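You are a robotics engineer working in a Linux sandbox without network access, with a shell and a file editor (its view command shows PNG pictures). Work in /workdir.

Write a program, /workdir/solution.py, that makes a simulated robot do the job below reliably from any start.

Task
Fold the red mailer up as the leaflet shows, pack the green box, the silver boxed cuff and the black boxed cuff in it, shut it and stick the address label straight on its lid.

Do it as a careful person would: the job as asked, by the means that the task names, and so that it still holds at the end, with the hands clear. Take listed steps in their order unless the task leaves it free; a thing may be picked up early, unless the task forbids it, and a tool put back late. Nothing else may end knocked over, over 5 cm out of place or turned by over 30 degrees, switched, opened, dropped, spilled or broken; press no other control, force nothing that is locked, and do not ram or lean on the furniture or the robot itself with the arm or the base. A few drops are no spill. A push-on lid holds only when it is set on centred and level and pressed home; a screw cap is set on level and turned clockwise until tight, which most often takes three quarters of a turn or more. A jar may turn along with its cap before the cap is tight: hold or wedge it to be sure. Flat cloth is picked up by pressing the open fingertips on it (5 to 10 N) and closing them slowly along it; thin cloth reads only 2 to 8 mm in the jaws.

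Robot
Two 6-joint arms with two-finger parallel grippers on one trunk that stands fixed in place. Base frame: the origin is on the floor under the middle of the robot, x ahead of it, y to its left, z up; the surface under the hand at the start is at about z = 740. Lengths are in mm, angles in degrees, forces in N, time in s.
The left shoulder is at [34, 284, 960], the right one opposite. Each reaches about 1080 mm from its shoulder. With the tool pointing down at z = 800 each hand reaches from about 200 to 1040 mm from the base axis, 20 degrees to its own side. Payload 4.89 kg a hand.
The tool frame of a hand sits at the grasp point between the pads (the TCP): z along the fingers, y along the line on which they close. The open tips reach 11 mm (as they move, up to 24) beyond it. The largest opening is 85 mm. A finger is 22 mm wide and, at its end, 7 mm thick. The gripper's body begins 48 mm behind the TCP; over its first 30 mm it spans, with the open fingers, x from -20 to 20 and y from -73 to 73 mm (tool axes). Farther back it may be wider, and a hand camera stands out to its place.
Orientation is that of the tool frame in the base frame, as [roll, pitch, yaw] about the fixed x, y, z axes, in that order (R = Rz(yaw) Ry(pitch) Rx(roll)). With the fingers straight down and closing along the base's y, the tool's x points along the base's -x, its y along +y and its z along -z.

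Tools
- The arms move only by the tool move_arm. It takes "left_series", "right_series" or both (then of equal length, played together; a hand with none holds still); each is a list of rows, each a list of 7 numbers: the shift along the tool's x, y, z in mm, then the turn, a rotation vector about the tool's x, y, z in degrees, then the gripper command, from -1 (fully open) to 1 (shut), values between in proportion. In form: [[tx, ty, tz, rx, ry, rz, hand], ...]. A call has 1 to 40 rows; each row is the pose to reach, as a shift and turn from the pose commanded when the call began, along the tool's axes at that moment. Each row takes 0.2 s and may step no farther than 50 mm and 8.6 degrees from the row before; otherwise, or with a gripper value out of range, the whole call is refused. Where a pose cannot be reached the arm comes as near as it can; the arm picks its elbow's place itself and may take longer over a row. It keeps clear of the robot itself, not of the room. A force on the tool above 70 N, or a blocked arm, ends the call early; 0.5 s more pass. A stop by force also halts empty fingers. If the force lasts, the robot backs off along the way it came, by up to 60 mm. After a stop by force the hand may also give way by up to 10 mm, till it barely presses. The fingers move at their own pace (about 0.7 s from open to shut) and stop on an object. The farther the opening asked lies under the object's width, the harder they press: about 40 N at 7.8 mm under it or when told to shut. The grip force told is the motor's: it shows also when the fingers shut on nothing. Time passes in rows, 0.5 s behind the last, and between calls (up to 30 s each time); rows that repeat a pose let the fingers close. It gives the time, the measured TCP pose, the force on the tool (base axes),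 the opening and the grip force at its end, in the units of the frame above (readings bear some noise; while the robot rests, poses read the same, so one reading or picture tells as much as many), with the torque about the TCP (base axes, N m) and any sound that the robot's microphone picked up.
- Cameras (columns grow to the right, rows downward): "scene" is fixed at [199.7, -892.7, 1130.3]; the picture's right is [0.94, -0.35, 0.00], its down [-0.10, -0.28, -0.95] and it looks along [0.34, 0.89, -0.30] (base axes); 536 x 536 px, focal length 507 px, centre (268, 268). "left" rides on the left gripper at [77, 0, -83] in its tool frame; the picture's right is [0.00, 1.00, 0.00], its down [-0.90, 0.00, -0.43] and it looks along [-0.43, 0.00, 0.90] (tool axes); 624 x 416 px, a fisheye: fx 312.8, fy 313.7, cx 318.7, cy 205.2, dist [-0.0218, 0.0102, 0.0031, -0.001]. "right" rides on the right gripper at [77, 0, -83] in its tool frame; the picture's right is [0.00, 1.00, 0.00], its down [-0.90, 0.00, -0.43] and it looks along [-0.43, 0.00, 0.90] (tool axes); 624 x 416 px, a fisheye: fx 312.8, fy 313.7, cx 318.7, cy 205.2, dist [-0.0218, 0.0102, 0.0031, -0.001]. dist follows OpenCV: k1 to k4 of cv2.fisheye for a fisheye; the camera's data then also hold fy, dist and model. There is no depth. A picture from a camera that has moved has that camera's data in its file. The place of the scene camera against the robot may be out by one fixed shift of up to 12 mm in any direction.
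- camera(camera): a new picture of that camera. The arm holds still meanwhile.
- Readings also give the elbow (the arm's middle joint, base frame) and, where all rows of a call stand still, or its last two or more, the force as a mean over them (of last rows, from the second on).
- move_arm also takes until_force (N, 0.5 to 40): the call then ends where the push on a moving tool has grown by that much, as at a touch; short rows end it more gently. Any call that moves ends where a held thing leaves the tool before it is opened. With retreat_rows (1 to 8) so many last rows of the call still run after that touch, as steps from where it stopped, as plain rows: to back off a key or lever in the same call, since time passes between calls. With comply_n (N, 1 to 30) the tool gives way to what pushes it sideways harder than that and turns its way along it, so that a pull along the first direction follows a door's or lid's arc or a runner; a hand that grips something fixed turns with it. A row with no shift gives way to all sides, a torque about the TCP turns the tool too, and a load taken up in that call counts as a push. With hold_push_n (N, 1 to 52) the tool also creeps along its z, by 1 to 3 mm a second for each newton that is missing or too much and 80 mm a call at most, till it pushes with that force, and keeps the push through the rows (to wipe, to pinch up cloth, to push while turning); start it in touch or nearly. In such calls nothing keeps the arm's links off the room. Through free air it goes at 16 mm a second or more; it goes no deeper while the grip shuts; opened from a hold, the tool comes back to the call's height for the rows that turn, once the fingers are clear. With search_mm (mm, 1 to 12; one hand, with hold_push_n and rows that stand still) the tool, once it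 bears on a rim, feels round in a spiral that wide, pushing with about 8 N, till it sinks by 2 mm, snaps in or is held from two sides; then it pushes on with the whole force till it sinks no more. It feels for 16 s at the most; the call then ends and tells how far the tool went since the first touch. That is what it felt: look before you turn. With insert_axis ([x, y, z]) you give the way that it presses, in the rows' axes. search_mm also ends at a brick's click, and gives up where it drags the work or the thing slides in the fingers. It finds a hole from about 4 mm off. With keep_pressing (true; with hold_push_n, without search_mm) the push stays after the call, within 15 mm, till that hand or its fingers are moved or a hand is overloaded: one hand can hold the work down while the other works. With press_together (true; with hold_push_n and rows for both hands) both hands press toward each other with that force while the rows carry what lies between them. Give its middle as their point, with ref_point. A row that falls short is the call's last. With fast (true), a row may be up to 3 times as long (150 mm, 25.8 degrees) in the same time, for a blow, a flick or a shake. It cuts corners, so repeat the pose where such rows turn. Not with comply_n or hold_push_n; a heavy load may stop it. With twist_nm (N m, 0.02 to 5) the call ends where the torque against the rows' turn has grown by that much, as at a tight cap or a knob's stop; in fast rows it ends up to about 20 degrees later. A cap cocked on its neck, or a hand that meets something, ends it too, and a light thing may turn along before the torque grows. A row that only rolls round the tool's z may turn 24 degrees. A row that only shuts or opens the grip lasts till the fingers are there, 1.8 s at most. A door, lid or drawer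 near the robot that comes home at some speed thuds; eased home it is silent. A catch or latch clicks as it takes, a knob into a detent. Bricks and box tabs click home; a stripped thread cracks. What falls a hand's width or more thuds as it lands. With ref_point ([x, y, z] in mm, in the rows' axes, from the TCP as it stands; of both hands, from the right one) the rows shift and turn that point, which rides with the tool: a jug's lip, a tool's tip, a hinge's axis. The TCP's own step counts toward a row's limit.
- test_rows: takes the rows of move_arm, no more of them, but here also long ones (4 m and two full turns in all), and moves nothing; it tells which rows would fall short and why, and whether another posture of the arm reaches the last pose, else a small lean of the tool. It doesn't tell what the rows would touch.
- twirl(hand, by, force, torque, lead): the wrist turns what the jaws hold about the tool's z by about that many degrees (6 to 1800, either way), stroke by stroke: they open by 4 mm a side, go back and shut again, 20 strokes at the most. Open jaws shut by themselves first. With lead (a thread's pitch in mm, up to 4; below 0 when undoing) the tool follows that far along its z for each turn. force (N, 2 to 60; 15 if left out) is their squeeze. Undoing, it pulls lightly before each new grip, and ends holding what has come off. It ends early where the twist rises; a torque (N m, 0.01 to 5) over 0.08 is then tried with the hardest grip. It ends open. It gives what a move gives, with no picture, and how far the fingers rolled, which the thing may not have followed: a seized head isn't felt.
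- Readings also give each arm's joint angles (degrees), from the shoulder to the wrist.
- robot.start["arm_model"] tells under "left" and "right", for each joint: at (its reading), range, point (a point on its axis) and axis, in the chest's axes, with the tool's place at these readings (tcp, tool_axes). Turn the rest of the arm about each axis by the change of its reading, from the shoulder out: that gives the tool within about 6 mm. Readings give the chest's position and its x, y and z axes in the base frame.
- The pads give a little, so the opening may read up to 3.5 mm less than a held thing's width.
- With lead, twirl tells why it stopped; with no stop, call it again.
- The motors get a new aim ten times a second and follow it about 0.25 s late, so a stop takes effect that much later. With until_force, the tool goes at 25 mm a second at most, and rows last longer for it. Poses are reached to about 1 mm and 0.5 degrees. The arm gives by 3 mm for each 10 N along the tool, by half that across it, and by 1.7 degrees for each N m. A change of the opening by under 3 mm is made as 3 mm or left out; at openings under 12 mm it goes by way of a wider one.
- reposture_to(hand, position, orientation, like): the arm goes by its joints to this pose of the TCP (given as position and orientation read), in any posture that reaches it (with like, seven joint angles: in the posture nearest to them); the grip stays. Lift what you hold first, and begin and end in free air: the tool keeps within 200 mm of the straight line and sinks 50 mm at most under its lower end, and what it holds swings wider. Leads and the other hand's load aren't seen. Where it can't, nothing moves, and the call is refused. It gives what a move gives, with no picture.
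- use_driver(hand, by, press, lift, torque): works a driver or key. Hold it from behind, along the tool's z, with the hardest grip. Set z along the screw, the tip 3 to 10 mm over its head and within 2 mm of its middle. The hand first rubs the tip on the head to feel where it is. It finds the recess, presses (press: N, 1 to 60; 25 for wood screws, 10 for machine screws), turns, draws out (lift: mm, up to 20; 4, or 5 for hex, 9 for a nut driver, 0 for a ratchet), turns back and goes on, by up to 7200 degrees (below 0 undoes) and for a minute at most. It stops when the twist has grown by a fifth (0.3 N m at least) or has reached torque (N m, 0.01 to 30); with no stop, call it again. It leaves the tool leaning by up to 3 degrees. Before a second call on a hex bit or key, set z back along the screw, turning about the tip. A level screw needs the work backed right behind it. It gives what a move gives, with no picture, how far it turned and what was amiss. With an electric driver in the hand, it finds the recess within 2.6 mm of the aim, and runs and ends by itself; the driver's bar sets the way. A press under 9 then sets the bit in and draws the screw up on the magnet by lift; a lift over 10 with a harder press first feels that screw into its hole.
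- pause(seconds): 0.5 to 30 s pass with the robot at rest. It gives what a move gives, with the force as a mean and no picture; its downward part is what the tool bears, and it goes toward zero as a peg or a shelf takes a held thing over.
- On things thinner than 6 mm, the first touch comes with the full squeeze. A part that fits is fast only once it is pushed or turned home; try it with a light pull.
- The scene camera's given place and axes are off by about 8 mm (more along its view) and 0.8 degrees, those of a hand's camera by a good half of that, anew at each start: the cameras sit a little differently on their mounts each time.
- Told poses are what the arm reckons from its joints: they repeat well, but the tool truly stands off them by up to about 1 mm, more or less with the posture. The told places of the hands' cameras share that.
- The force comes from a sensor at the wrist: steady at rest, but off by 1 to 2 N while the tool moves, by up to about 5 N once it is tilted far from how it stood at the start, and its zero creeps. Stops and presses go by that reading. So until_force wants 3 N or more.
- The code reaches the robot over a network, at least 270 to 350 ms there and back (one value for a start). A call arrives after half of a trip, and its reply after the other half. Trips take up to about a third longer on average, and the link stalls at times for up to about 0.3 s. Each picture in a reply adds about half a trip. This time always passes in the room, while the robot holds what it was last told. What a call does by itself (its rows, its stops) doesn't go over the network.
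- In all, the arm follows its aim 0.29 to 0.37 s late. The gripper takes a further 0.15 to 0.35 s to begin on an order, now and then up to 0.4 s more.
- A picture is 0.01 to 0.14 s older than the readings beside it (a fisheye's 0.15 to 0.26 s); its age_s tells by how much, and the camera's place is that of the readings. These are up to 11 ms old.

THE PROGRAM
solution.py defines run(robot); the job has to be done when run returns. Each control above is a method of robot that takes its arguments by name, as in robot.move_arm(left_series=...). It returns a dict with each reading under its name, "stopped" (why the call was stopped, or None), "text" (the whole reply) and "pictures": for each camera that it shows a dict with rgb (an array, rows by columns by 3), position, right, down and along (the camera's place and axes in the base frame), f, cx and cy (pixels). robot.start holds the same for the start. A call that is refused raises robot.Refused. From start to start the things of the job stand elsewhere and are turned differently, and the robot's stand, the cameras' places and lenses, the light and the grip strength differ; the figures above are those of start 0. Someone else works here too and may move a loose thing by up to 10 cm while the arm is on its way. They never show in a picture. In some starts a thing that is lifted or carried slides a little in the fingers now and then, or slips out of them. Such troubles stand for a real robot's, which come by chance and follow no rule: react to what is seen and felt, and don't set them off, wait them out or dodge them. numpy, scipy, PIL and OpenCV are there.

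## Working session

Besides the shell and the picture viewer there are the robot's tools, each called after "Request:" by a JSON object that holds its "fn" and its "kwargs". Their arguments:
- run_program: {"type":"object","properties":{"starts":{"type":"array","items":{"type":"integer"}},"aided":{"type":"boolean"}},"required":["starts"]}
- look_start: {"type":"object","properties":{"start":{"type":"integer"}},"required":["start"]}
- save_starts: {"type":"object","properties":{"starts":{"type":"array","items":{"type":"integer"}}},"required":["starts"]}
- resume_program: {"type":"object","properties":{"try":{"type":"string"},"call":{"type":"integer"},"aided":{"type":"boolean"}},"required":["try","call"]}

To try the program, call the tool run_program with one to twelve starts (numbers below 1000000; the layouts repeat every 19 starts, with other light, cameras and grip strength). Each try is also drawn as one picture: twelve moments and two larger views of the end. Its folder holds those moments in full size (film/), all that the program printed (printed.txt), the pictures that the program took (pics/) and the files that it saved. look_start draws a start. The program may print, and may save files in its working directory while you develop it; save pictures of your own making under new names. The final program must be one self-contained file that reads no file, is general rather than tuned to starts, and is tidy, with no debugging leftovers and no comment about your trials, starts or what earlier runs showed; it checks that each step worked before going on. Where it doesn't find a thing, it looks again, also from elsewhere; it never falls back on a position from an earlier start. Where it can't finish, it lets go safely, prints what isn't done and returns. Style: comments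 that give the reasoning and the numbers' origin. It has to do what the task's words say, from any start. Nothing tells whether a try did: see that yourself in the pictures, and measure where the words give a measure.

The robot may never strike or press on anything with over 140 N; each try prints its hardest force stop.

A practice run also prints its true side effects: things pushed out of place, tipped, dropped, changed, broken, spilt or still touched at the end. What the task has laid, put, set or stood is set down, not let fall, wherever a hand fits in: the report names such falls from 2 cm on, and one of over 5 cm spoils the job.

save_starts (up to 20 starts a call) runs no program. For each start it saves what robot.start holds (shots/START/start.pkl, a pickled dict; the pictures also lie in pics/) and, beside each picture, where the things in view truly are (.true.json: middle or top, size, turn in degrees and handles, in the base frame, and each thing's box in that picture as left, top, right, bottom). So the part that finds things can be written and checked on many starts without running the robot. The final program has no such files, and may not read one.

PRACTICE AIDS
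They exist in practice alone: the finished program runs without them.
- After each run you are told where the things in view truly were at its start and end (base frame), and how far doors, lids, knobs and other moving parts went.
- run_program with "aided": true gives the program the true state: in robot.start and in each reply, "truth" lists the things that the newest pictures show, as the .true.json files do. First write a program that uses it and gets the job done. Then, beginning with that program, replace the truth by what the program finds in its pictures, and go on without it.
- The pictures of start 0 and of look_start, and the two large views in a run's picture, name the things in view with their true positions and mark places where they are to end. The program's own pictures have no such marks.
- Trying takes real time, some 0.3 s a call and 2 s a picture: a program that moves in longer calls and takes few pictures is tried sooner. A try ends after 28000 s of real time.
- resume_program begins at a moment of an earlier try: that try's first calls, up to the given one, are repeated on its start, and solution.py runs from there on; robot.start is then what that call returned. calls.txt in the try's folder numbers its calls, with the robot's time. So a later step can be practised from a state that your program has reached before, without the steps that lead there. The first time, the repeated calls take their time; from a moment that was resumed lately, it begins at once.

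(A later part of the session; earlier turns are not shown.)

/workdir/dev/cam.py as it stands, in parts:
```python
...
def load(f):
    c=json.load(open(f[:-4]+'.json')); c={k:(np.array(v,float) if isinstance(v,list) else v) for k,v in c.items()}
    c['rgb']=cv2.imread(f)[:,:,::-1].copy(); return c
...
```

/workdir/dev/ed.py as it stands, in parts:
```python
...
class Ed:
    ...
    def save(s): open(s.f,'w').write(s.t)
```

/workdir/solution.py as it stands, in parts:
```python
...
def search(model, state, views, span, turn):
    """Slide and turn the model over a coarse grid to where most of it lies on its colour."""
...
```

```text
truly, at the start (base frame, mm): red mailer middle [437.0, -4.0, 741.0], turned -101.0 degrees; green box middle [396.0, 329.0, 751.0], turned 152.0 degrees; red mailer inside top [441.0, -5.0, 743.0], turned -101.0 degrees; boxed cuff middle [596.0, -295.0, 774.0], turned 2.0 degrees; boxed cuff middle [716.0, -250.0, 774.0], turned 167.0 degrees; address label middle [692.0, 261.0, 815.0], turned -74.0 degrees; label feeder middle [724.0, 270.0, 777.0], turned -74.0 degrees; red mailer right lid wing middle [619.0, -174.0, 741.0], turned to 0.0 degrees (shut 90.0, open 0.0); red mailer right back ear middle [513.0, -162.0, 741.0], turned to 0.0 degrees (shut 90.0, open 0.0); red mailer lid middle [644.0, -44.0, 741.0], turned to -0.0 degrees (shut 90.0, open 0.0); red mailer tuck flap middle [743.0, -64.0, 741.0], turned to -0.0 degrees (shut 90.0, open 0.0); red mailer left inner wall middle [482.0, 229.0, 741.0], turned to 0.0 degrees (shut 90.0, open 0.0); red mailer left lid wing middle [669.0, 85.0, 741.0], turned to 0.0 degrees (shut 90.0, open 0.0); red mailer left back ear middle [567.0, 113.0, 741.0], turned to 0.0 degrees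 (shut 90.0, open 0.0); red mailer left wall top middle [474.0, 188.0, 741.0], turned to 0.0 degrees (shut 90.0, open 0.0); red mailer back wall middle [541.0, -25.0, 741.0], turned to -0.0 degrees (shut 90.0, open 0.0)
truly, at the end (base frame, mm): address label middle [508.0, -103.0, 820.0], turned -88.0 degrees; red mailer right wall top middle [512.0, -189.0, 820.0], turned to 94.1 degrees (shut 90.0, open 0.0); red mailer lid middle [509.0, -79.0, 818.0], turned to 91.5 degrees (shut 90.0, open 0.0); red mailer right lid wing middle [514.0, -182.0, 788.0], turned to 89.3 degrees (shut 90.0, open 0.0); red mailer right inner wall middle [512.0, -186.0, 781.0], turned to 85.3 degrees (shut 90.0, open 0.0); red mailer right outer wall middle [513.0, -193.0, 781.0], turned to 89.7 degrees (shut 90.0, open 0.0); red mailer back wall middle [574.0, -77.0, 781.0], turned to 90.6 degrees (shut 90.0, open 0.0); red mailer tuck flap middle [444.0, -82.0, 780.0], turned to 88.2 degrees (shut 90.0, open 0.0); red mailer front wall middle [441.0, -82.0, 781.0], turned to 89.4 degrees (shut 90.0, open 0.0); red mailer left wall top middle [504.0, 31.0, 820.0], turned to 92.4 degrees (shut 90.0, open 0.0); red mailer left lid wing middle [506.0, 23.0, 788.0], turned to 89.3 degrees (shut 90.0, open 0.0); red mailer left inner wall middle [504.0, 27.0, 781.0], turned to 87.1 degrees (shut 90.0, open 0.0); red mailer left outer wall middle [504.0, 34.0, 781.0], turned to 89.7 degrees (shut 90.0, open 0.0); label feeder middle [724.0, 270.0, 777.0], turned -74.0 degrees; mailer leaflet middle [940.0, -35.0, 873.0], turned -85.0 degrees
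truly, parts that move: red mailer right lid wing turns from 90 (shut) to 0 (open) degrees: 0 at the start, -19.1 to 168.8 on the way, 89.3 at the end; red mailer right back ear turns from 90 (shut) to 0 (open) degrees: 0 at the start, -78.8 to 159.2 on the way, 89.6 at the end; red mailer lid turns from 90 (shut) to 0 (open) degrees: -0 at the start, -60.5 to 91.5 on the way, 91.5 at the end; red mailer tuck flap turns from 90 (shut) to 0 (open) degrees: -0 at the start, -0 to 113.1 on the way, 88.2 at the end; red mailer left inner wall turns from 90 (shut) to 0 (open) degrees: 0 at the start, 0 to 109.9 on the way, 87.1 at the end; red mailer left lid wing turns from 90 (shut) to 0 (open) degrees: 0 at the start, 0 to 167.5 on the way, 89.3 at the end; red mailer left back ear turns from 90 (shut) to 0 (open) degrees: 0 at the start, -78.8 to 162.1 on the way, 89.6 at the end; red mailer left wall top turns from 90 (shut) to 0 (open) degrees: 0 at the start, 0 to 98 on the way, 92.4 at the end
the silver boxed cuff slipped out
The mailer is folded, packed, shut and labelled.

start 145: the program ran to its end; ended at 1297 s after 688 calls; force stops 1, the hardest at 70 N; side effects: none; picture: runs/142_start145/film.png
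truly, at the start (base frame, mm): red mailer middle [475.0, 83.0, 741.0], turned -69.0 degrees; green box middle [483.0, 493.0, 751.0], turned -173.0 degrees; red mailer inside top [478.0, 84.0, 743.0], turned -69.0 degrees; boxed cuff middle [719.0, -143.0, 774.0], turned -84.0 degrees; boxed cuff middle [551.0, -240.0, 774.0], turned 25.0 degrees; address label middle [689.0, 390.0, 815.0], turned -84.0 degrees; red mailer right wall top middle [546.0, -100.0, 741.0], turned to 0.0 degrees (shut 90.0, open 0.0); red mailer right inner wall middle [562.0, -139.0, 741.0], turned to 0.0 degrees (shut 90.0, open 0.0); red mailer right outer wall middle [531.0, -60.0, 741.0], turned to -0.0 degrees (shut 90.0, open 0.0); red mailer right back ear middle [624.0, -9.0, 741.0], turned to 0.0 degrees (shut 90.0, open 0.0); label feeder middle [721.0, 394.0, 777.0], turned -84.0 degrees; red mailer right front ear middle [429.0, -86.0, 741.0], turned to -0.0 degrees (shut 90.0, open 0.0); red mailer right lid wing middle [719.0, 37.0, 741.0], turned to 0.0 degrees (shut 90.0, open 0.0); red mailer back wall middle [573.0, 122.0, 741.0], turned to -0.0 degrees (shut 90.0, open 0.0); red mailer left lid wing middle [622.0, 283.0, 741.0], turned to 0.0 degrees (shut 90.0, open 0.0); red mailer front wall middle [376.0, 44.0, 741.0], turned to 0.0 degrees (shut 90.0, open 0.0)
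truly, at the end (base frame, mm): red mailer middle [509.0, -76.0, 741.0], turned -90.0 degrees; address label middle [509.0, -99.0, 820.0], turned -90.0 degrees; red mailer right wall top middle [509.0, -186.0, 820.0], turned to 93.8 degrees (shut 90.0, open 0.0); red mailer lid middle [510.0, -76.0, 818.0], turned to 91.5 degrees (shut 90.0, open 0.0); red mailer right lid wing middle [510.0, -178.0, 788.0], turned to 90.2 degrees (shut 90.0, open 0.0); red mailer right inner wall middle [509.0, -182.0, 781.0], turned to 85.7 degrees (shut 90.0, open 0.0); red mailer right outer wall middle [509.0, -189.0, 781.0], turned to 89.7 degrees (shut 90.0, open 0.0); red mailer back wall middle [575.0, -76.0, 781.0], turned to 90.6 degrees (shut 90.0, open 0.0); red mailer tuck flap middle [445.0, -76.0, 780.0], turned to 88.2 degrees (shut 90.0, open 0.0); red mailer front wall middle [442.0, -76.0, 781.0], turned to 89.4 degrees (shut 90.0, open 0.0); red mailer left wall top middle [509.0, 34.0, 820.0], turned to 92.8 degrees (shut 90.0, open 0.0); red mailer left lid wing middle [511.0, 25.0, 788.0], turned to 92.3 degrees (shut 90.0, open 0.0); red mailer left inner wall middle [509.0, 31.0, 781.0], turned to 86.6 degrees (shut 90.0, open 0.0); red mailer left outer wall middle [509.0, 38.0, 781.0], turned to 89.7 degrees (shut 90.0, open 0.0); label feeder middle [721.0, 394.0, 777.0], turned -84.0 degrees
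truly, parts that move: red mailer right wall top turns from 90 (shut) to 0 (open) degrees: 0 at the start, 0 to 94.7 on the way, 93.8 at the end; red mailer right inner wall turns from 90 (shut) to 0 (open) degrees: 0 at the start, 0 to 110.9 on the way, 85.7 at the end; red mailer right outer wall turns from 90 (shut) to 0 (open) degrees: -0 at the start, -0 to 90.3 on the way, 89.7 at the end; red mailer right back ear turns from 90 (shut) to 0 (open) degrees: 0 at the start, -78.8 to 160.5 on the way, 89.6 at the end; red mailer right front ear turns from 90 (shut) to 0 (open) degrees: -0 at the start, -78.8 to 165.5 on the way, 89.6 at the end; red mailer right lid wing turns from 90 (shut) to 0 (open) degrees: 0 at the start, -19.5 to 172 on the way, 90.2 at the end; red mailer back wall turns from 90 (shut) to 0 (open) degrees: -0 at the start, -0 to 162.4 on the way, 90.6 at the end; red mailer left lid wing turns from 90 (shut) to 0 (open) degrees: 0 at the start, 0 to 170 on the way, 92.3 at the end
raise_front: stopped in row 36 (right hand): the force on the tool passed its limit at 70 N (the readings are from after the stop); the commanded pose is now the measured one
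raise_front: creases out of place: {'front': 61}
The mailer is folded, packed, shut and labelled.

start 146: the program ran to its end; ended at 1199 s after 635 calls; force stops 0; side effects: none; picture: runs/142_start146/film.png
truly, at the start (base frame, mm): red mailer middle [466.0, 92.0, 741.0], turned -99.0 degrees; green box middle [406.0, 416.0, 751.0], turned -115.0 degrees; red mailer inside top [469.0, 92.0, 743.0], turned -99.0 degrees; boxed cuff middle [611.0, -147.0, 774.0], turned -9.0 degrees; boxed cuff middle [808.0, -237.0, 774.0], turned -97.0 degrees; address label middle [641.0, 377.0, 815.0], turned -109.0 degrees; label feeder middle [672.0, 366.0, 777.0], turned -109.0 degrees; red mailer left inner wall middle [504.0, 327.0, 741.0], turned to 0.0 degrees (shut 90.0, open 0.0); red mailer right back ear middle [546.0, -63.0, 741.0], turned to 0.0 degrees (shut 90.0, open 0.0); red mailer left wall top middle [497.0, 285.0, 741.0], turned to 0.0 degrees (shut 90.0, open 0.0); red mailer right wall top middle [434.0, -101.0, 741.0], turned to 0.0 degrees (shut 90.0, open 0.0); red mailer right inner wall middle [427.0, -143.0, 741.0], turned to 0.0 degrees (shut 90.0, open 0.0); red mailer left outer wall middle [490.0, 243.0, 741.0], turned to -0.0 degrees (shut 90.0, open 0.0); red mailer right lid wing middle [652.0, -72.0, 741.0], turned to 0.0 degrees (shut 90.0, open 0.0); red mailer right outer wall middle [441.0, -59.0, 741.0], turned to -0.0 degrees (shut 90.0, open 0.0); red mailer left back ear middle [591.0, 214.0, 741.0], turned to 0.0 degrees (shut 90.0, open 0.0)
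truly, at the end (base frame, mm): address label middle [507.0, -100.0, 820.0], turned -90.0 degrees; red mailer right wall top middle [507.0, -186.0, 820.0], turned to 93.5 degrees (shut 90.0, open 0.0); red mailer lid middle [506.0, -76.0, 818.0], turned to 91.5 degrees (shut 90.0, open 0.0); red mailer right lid wing middle [509.0, -178.0, 788.0], turned to 89.4 degrees (shut 90.0, open 0.0); red mailer right inner wall middle [507.0, -182.0, 781.0], turned to 85.9 degrees (shut 90.0, open 0.0); red mailer right outer wall middle [507.0, -190.0, 781.0], turned to 89.7 degrees (shut 90.0, open 0.0); red mailer back wall middle [572.0, -75.0, 781.0], turned to 90.6 degrees (shut 90.0, open 0.0); red mailer tuck flap middle [442.0, -77.0, 780.0], turned to 88.2 degrees (shut 90.0, open 0.0); red mailer front wall middle [439.0, -77.0, 781.0], turned to 89.4 degrees (shut 90.0, open 0.0); red mailer left wall top middle [504.0, 34.0, 820.0], turned to 92.8 degrees (shut 90.0, open 0.0); red mailer left lid wing middle [506.0, 26.0, 788.0], turned to 89.3 degrees (shut 90.0, open 0.0); red mailer left inner wall middle [504.0, 30.0, 781.0], turned to 86.7 degrees (shut 90.0, open 0.0); red mailer left outer wall middle [504.0, 37.0, 781.0], turned to 89.7 degrees (shut 90.0, open 0.0); label feeder middle [672.0, 366.0, 777.0], turned -109.0 degrees
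truly, parts that move: red mailer left inner wall turns from 90 (shut) to 0 (open) degrees: 0 at the start, 0 to 100 on the way, 86.7 at the end; red mailer right back ear turns from 90 (shut) to 0 (open) degrees: 0 at the start, -78.8 to 161.4 on the way, 89.6 at the end; red mailer left wall top turns from 90 (shut) to 0 (open) degrees: 0 at the start, 0 to 99.1 on the way, 92.8 at the end; red mailer right wall top turns from 90 (shut) to 0 (open) degrees: 0 at the start, 0 to 94.5 on the way, 93.5 at the end; red mailer right inner wall turns from 90 (shut) to 0 (open) degrees: 0 at the start, 0 to 110.8 on the way, 85.9 at the end; red mailer left outer wall turns from 90 (shut) to 0 (open) degrees: -0 at the start, -0 to 90.3 on the way, 89.7 at the end; red mailer right lid wing turns from 90 (shut) to 0 (open) degrees: 0 at the start, -19.1 to 170.8 on the way, 89.4 at the end; red mailer right outer wall turns from 90 (shut) to 0 (open) degrees: -0 at the start, -0 to 90.3 on the way, 89.7 at the end
The mailer is folded, packed, shut and labelled.

start 147: the program ran to its end; ended at 1121 s after 634 calls; force stops 0; side effects: none; picture: runs/142_start147/film.png
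truly, at the start (base frame, mm): red mailer middle [434.0, 114.0, 741.0], turned -101.0 degrees; green box middle [336.0, 371.0, 751.0], turned -71.0 degrees; red mailer inside top [438.0, 113.0, 743.0], turned -101.0 degrees; boxed cuff middle [572.0, -170.0, 774.0], turned 127.0 degrees; boxed cuff middle [528.0, -321.0, 774.0], turned -136.0 degrees; address label middle [628.0, 382.0, 815.0], turned -79.0 degrees; label feeder middle [660.0, 388.0, 777.0], turned -79.0 degrees; red mailer left inner wall middle [480.0, 347.0, 741.0], turned to 0.0 degrees (shut 90.0, open 0.0); red mailer left wall top middle [472.0, 306.0, 741.0], turned to 0.0 degrees (shut 90.0, open 0.0); red mailer right lid wing middle [614.0, -57.0, 741.0], turned to 0.0 degrees (shut 90.0, open 0.0); red mailer left back ear middle [564.0, 231.0, 741.0], turned to 0.0 degrees (shut 90.0, open 0.0); red mailer left outer wall middle [464.0, 264.0, 741.0], turned to -0.0 degrees (shut 90.0, open 0.0); red mailer left lid wing middle [666.0, 202.0, 741.0], turned to 0.0 degrees (shut 90.0, open 0.0); red mailer right back ear middle [509.0, -44.0, 741.0], turned to 0.0 degrees (shut 90.0, open 0.0); red mailer tuck flap middle [739.0, 53.0, 741.0], turned to -0.0 degrees (shut 90.0, open 0.0); red mailer left front ear middle [358.0, 272.0, 741.0], turned to -0.0 degrees (shut 90.0, open 0.0)
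truly, at the end (base frame, mm): address label middle [506.0, -99.0, 820.0], turned -91.0 degrees; red mailer right wall top middle [503.0, -184.0, 820.0], turned to 93.0 degrees (shut 90.0, open 0.0); red mailer lid middle [506.0, -74.0, 818.0], turned to 91.5 degrees (shut 90.0, open 0.0); red mailer right lid wing middle [505.0, -176.0, 788.0], turned to 89.3 degrees (shut 90.0, open 0.0); red mailer right inner wall middle [503.0, -180.0, 781.0], turned to 86.5 degrees (shut 90.0, open 0.0); red mailer right outer wall middle [503.0, -187.0, 781.0], turned to 89.7 degrees (shut 90.0, open 0.0); red mailer back wall middle [571.0, -75.0, 781.0], turned to 90.6 degrees (shut 90.0, open 0.0); red mailer tuck flap middle [441.0, -73.0, 780.0], turned to 88.2 degrees (shut 90.0, open 0.0); red mailer front wall middle [438.0, -73.0, 781.0], turned to 89.4 degrees (shut 90.0, open 0.0); red mailer left wall top middle [507.0, 37.0, 820.0], turned to 92.8 degrees (shut 90.0, open 0.0); red mailer left lid wing middle [508.0, 29.0, 788.0], turned to 89.3 degrees (shut 90.0, open 0.0); red mailer left inner wall middle [506.0, 33.0, 781.0], turned to 86.7 degrees (shut 90.0, open 0.0); red mailer left outer wall middle [507.0, 40.0, 781.0], turned to 89.7 degrees (shut 90.0, open 0.0); label feeder middle [660.0, 388.0, 777.0], turned -79.0 degrees
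truly, parts that move: red mailer left inner wall turns from 90 (shut) to 0 (open) degrees: 0 at the start, 0 to 100.2 on the way, 86.7 at the end; red mailer left wall top turns from 90 (shut) to 0 (open) degrees: 0 at the start, 0 to 99.1 on the way, 92.8 at the end; red mailer right lid wing turns from 90 (shut) to 0 (open) degrees: 0 at the start, -19.8 to 169.1 on the way, 89.3 at the end; red mailer left back ear turns from 90 (shut) to 0 (open) degrees: 0 at the start, -78.8 to 164.7 on the way, 89.6 at the end; red mailer left outer wall turns from 90 (shut) to 0 (open) degrees: -0 at the start, -0 to 90.3 on the way, 89.7 at the end; red mailer left lid wing turns from 90 (shut) to 0 (open) degrees: 0 at the start, 0 to 167 on the way, 89.3 at the end; red mailer right back ear turns from 90 (shut) to 0 (open) degrees: 0 at the start, -78.8 to 158.6 on the way, 89.6 at the end; red mailer tuck flap turns from 90 (shut) to 0 (open) degrees: -0 at the start, -0 to 113.8 on the way, 88.2 at the end
The mailer is folded, packed, shut and labelled.
```

```bash
cd /workdir && md5sum solution.py && python - <<'E'
from PIL import Image, ImageDraw
import glob, json, re, numpy as np
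ends=Image.new('RGB',(6*300,4*300))
for i,s in enumerate(range(136,148)):
    d=f'runs/142_start{s}'
    f=sorted(glob.glob(d+'/pics/*_right.png'), key=lambda n:int(re.search(r'(\d+)_right',n)[1]))
    im=Image.open(f[-1]).crop((190,70,490,370)); ImageDraw.Draw(im).text((4,4),str(s),fill='blue')
    ends.paste(im,(300*(i%6),600+300*(i//6)))
    # the last picture from above with much of the green box in it
    best=None
    for n in sorted(glob.glob(d+'/pics/*_left.png')+f, key=lambda n:int(re.search(r'/(\d+)_[a-z]+\.png',n)[1])):
        j=json.load(open(n[:-3]+'json'))
        a=np.asarray(Image.open(n)).astype(int)
        g=((a[...,1]>a[...,0]+12)&(a[...,1]>a[...,2]+5)); r=(a[...,0]>a[...,1]+60)
        if g.sum()>250 and r.sum()>15000: best=n,np.median(np.argwhere(g),0)
    n,(y,x)=best
    x=int(np.clip(x,200,424)); im=Image.open(n).crop((x-200,8,x+200,408)).resize((300,300)); ImageDraw.Draw(im).text((4,4),f'{s} {n.split("/")[-1]}',fill='blue')
    ends.paste(im,(300*(i%6),300*(i//6)))
ends.save('/tmp/ends142.png')
E
```

```text
955eb4114ba52a75bb2e82d04187f0f6  solution.py
```

View /tmp/ends142.png

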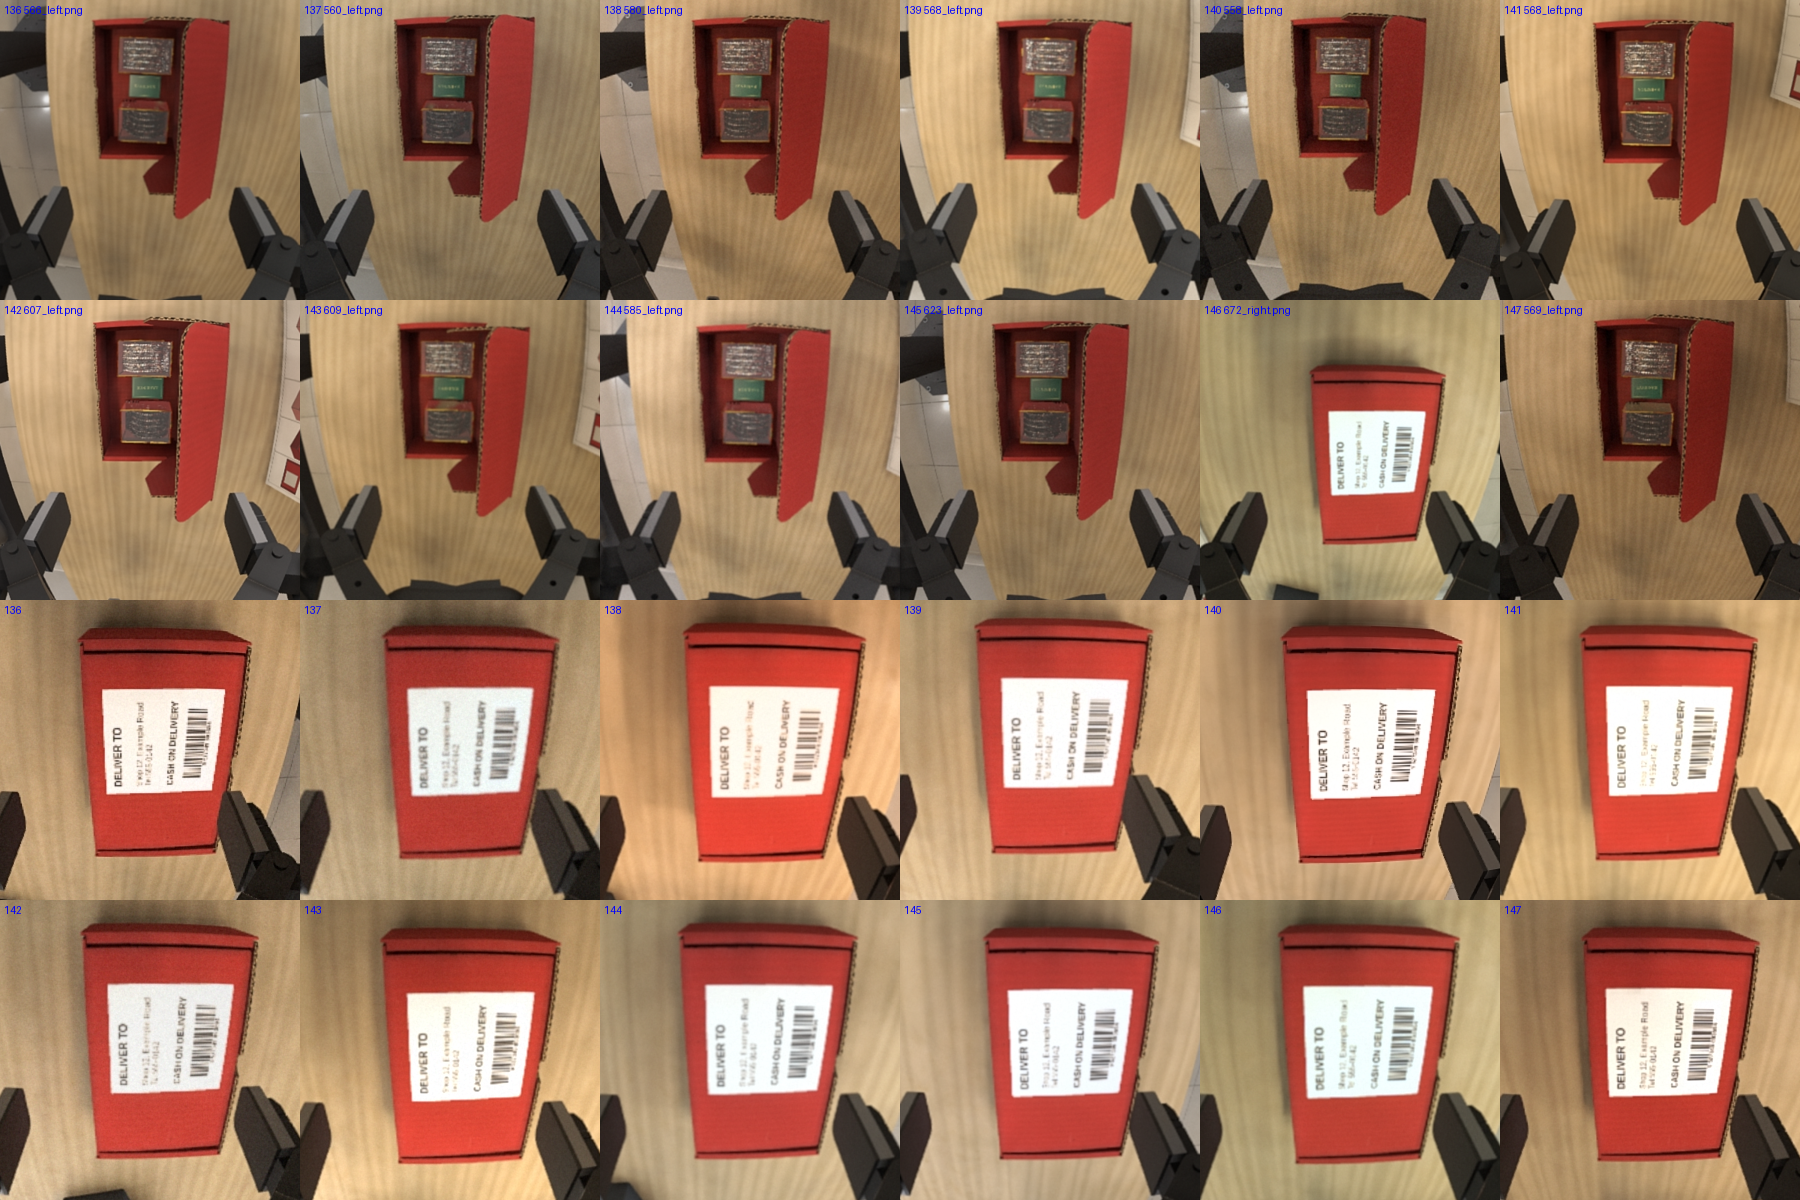

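View /workdir/runs/142_start144/film.png

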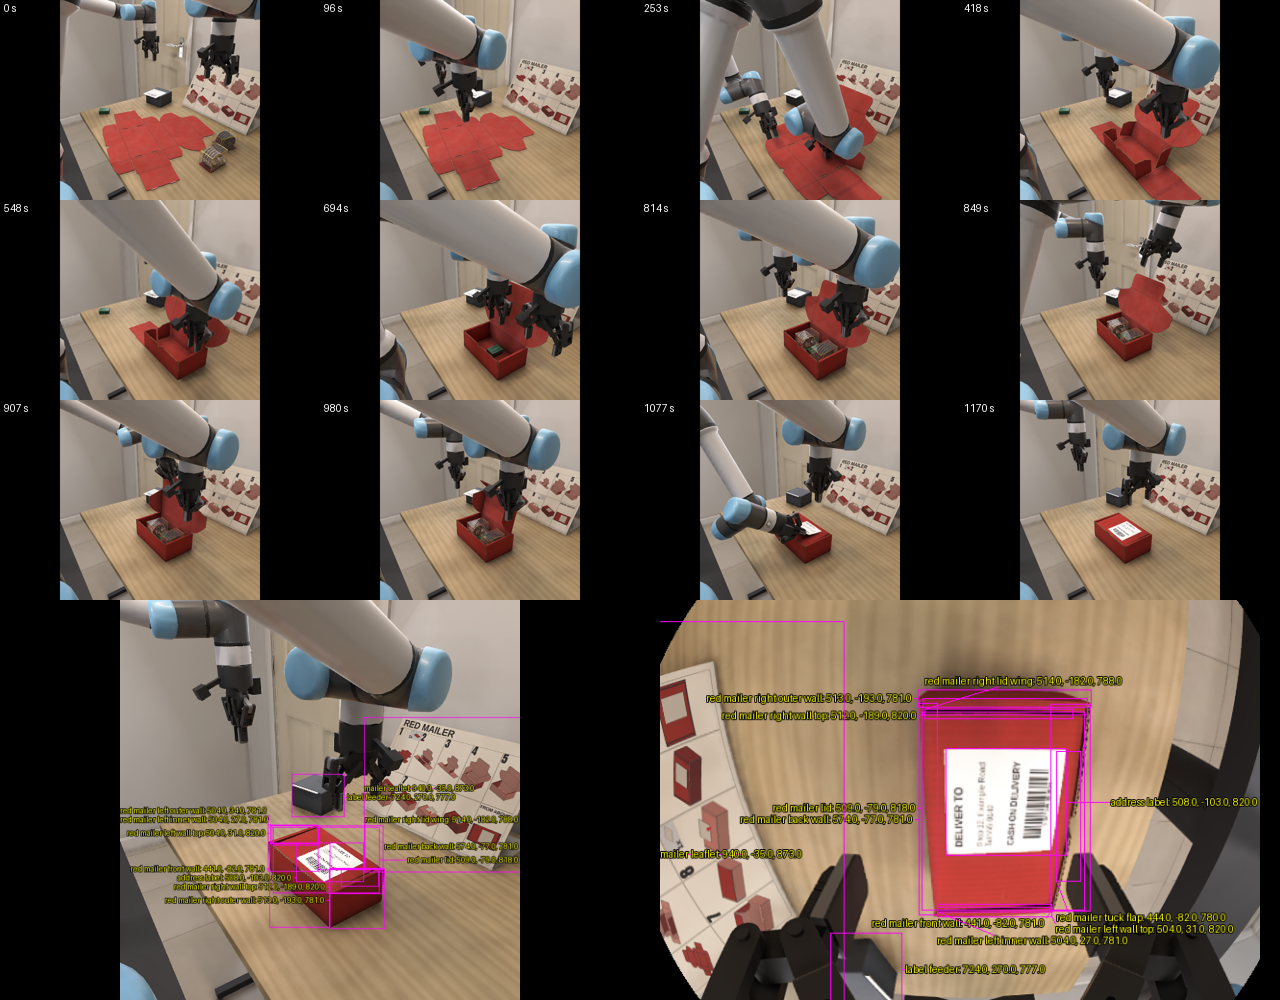

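```bash
cd /workdir && python - <<'E'
from PIL import Image
import glob,re
f=sorted(glob.glob('runs/142_start146/pics/*_left.png'), key=lambda n:int(re.search(r'(\d+)_left',n)[1]))
f=[n for n in f if 545<int(re.search(r'(\d+)_left',n)[1])<590][-3:]
print(f)
W=Image.new('RGB',(624*3,416))
for i,n in enumerate(f): W.paste(Image.open(n),(624*i,0))
W.save('/tmp/c146.png')
E
cmp solution.py final_142.py && echo same; grep -nE "open\(|pickle|truth|\.save|imwrite|imread|json|start [0-9]|trial|TODO|debug" solution.py; grep -nE "^(import|from) " solution.py
```

```text
['runs/142_start146/pics/582_left.png', 'runs/142_start146/pics/586_left.png', 'runs/142_start146/pics/588_left.png']
same
6:import re
7:from contextlib import suppress
9:import cv2
10:import numpy as np
11:from scipy.spatial.transform import Rotation
```

View /tmp/c146.png

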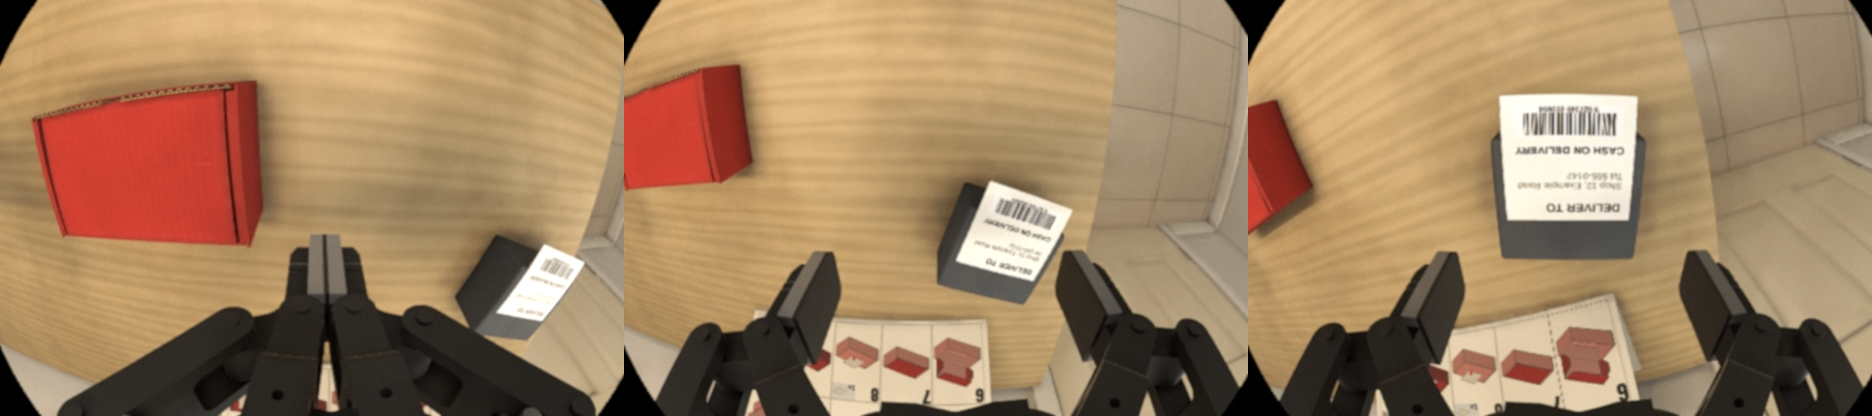

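```bash
cd /workdir; md5sum solution.py final_142.py; ls runs/142_start146/ | head; ls runs/142_start146/pics/*_left.png | awk -F/ '{print $NF}' | tr '\n' ' '
```

```text
955eb4114ba52a75bb2e82d04187f0f6  solution.py
955eb4114ba52a75bb2e82d04187f0f6  final_142.py
calls.txt
film
film.png
pics
printed.txt
solution.py
000_left.png 002_left.png 005_left.png 009_left.png 013_left.png 016_left.png 082_left.png 087_left.png 094_left.png 113_left.png 121_left.png 125_left.png 129_left.png 135_left.png 149_left.png 153_left.png 162_left.png 167_left.png 173_left.png 195_left.png 215_left.png 220_left.png 226_left.png 239_left.png 244_left.png 250_left.png 263_left.png 268_left.png 274_left.png 283_left.png 289_left.png 297_left.png 333_left.png 339_left.png 347_left.png 385_left.png 388_left.png 392_left.png 395_left.png 403_left.png 409_left.png 411_left.png 416_left.png 432_left.png 440_left.png 445_left.png 461_left.png 469_left.png 474_left.png 478_left.png 482_left.png 492_left.png 497_left.png 505_left.png 516_left.png 521_left.png 529_left.png 540_left.png 544_left.png 551_left.png 565_left.png 571_left.png 582_left.png 586_left.png 588_left.png 592_left.png 602_left.png 609_left.png 615_left.png 621_left.png 669_left.png 
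```

```bash
cd /workdir; python3 -c "
from PIL import Image, ImageDraw
ids=[497,505,516,521,529,540,544,551,565]
W,H=624,416
im=Image.new('RGB',(W*3,H*3))
for k,i in enumerate(ids):
    p=Image.open(f'runs/142_start146/pics/{i:03d}_left.png').convert('RGB')
    ImageDraw.Draw(p).text((5,5),str(i),fill=(255,255,0))
    im.paste(p,((k%3)*W,(k//3)*H))
im.save('/tmp/c146b.png')
"; tail -30 runs/142_start146/printed.txt
```

```text
The mailer is folded, packed, shut and labelled.
```

View /tmp/c146b.png

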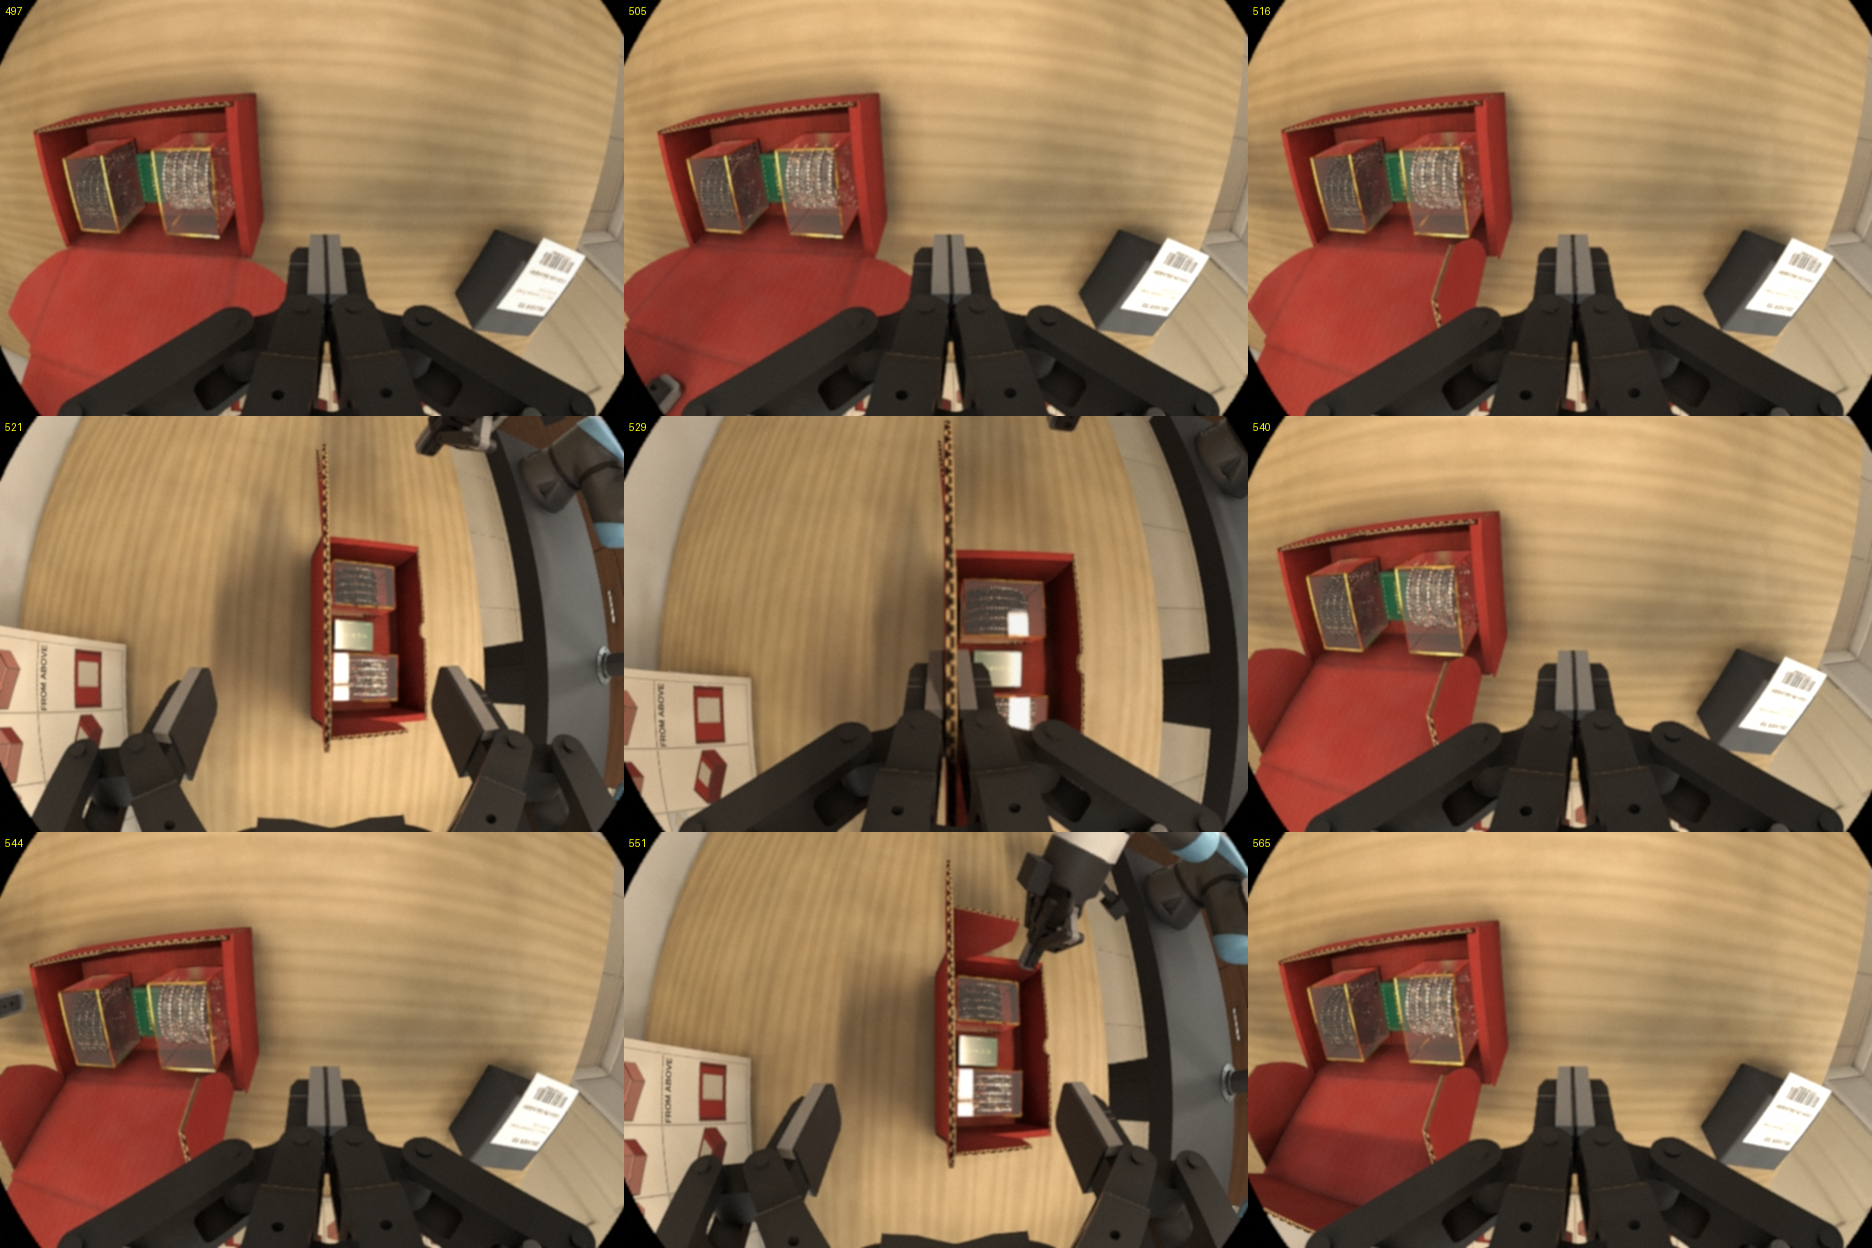

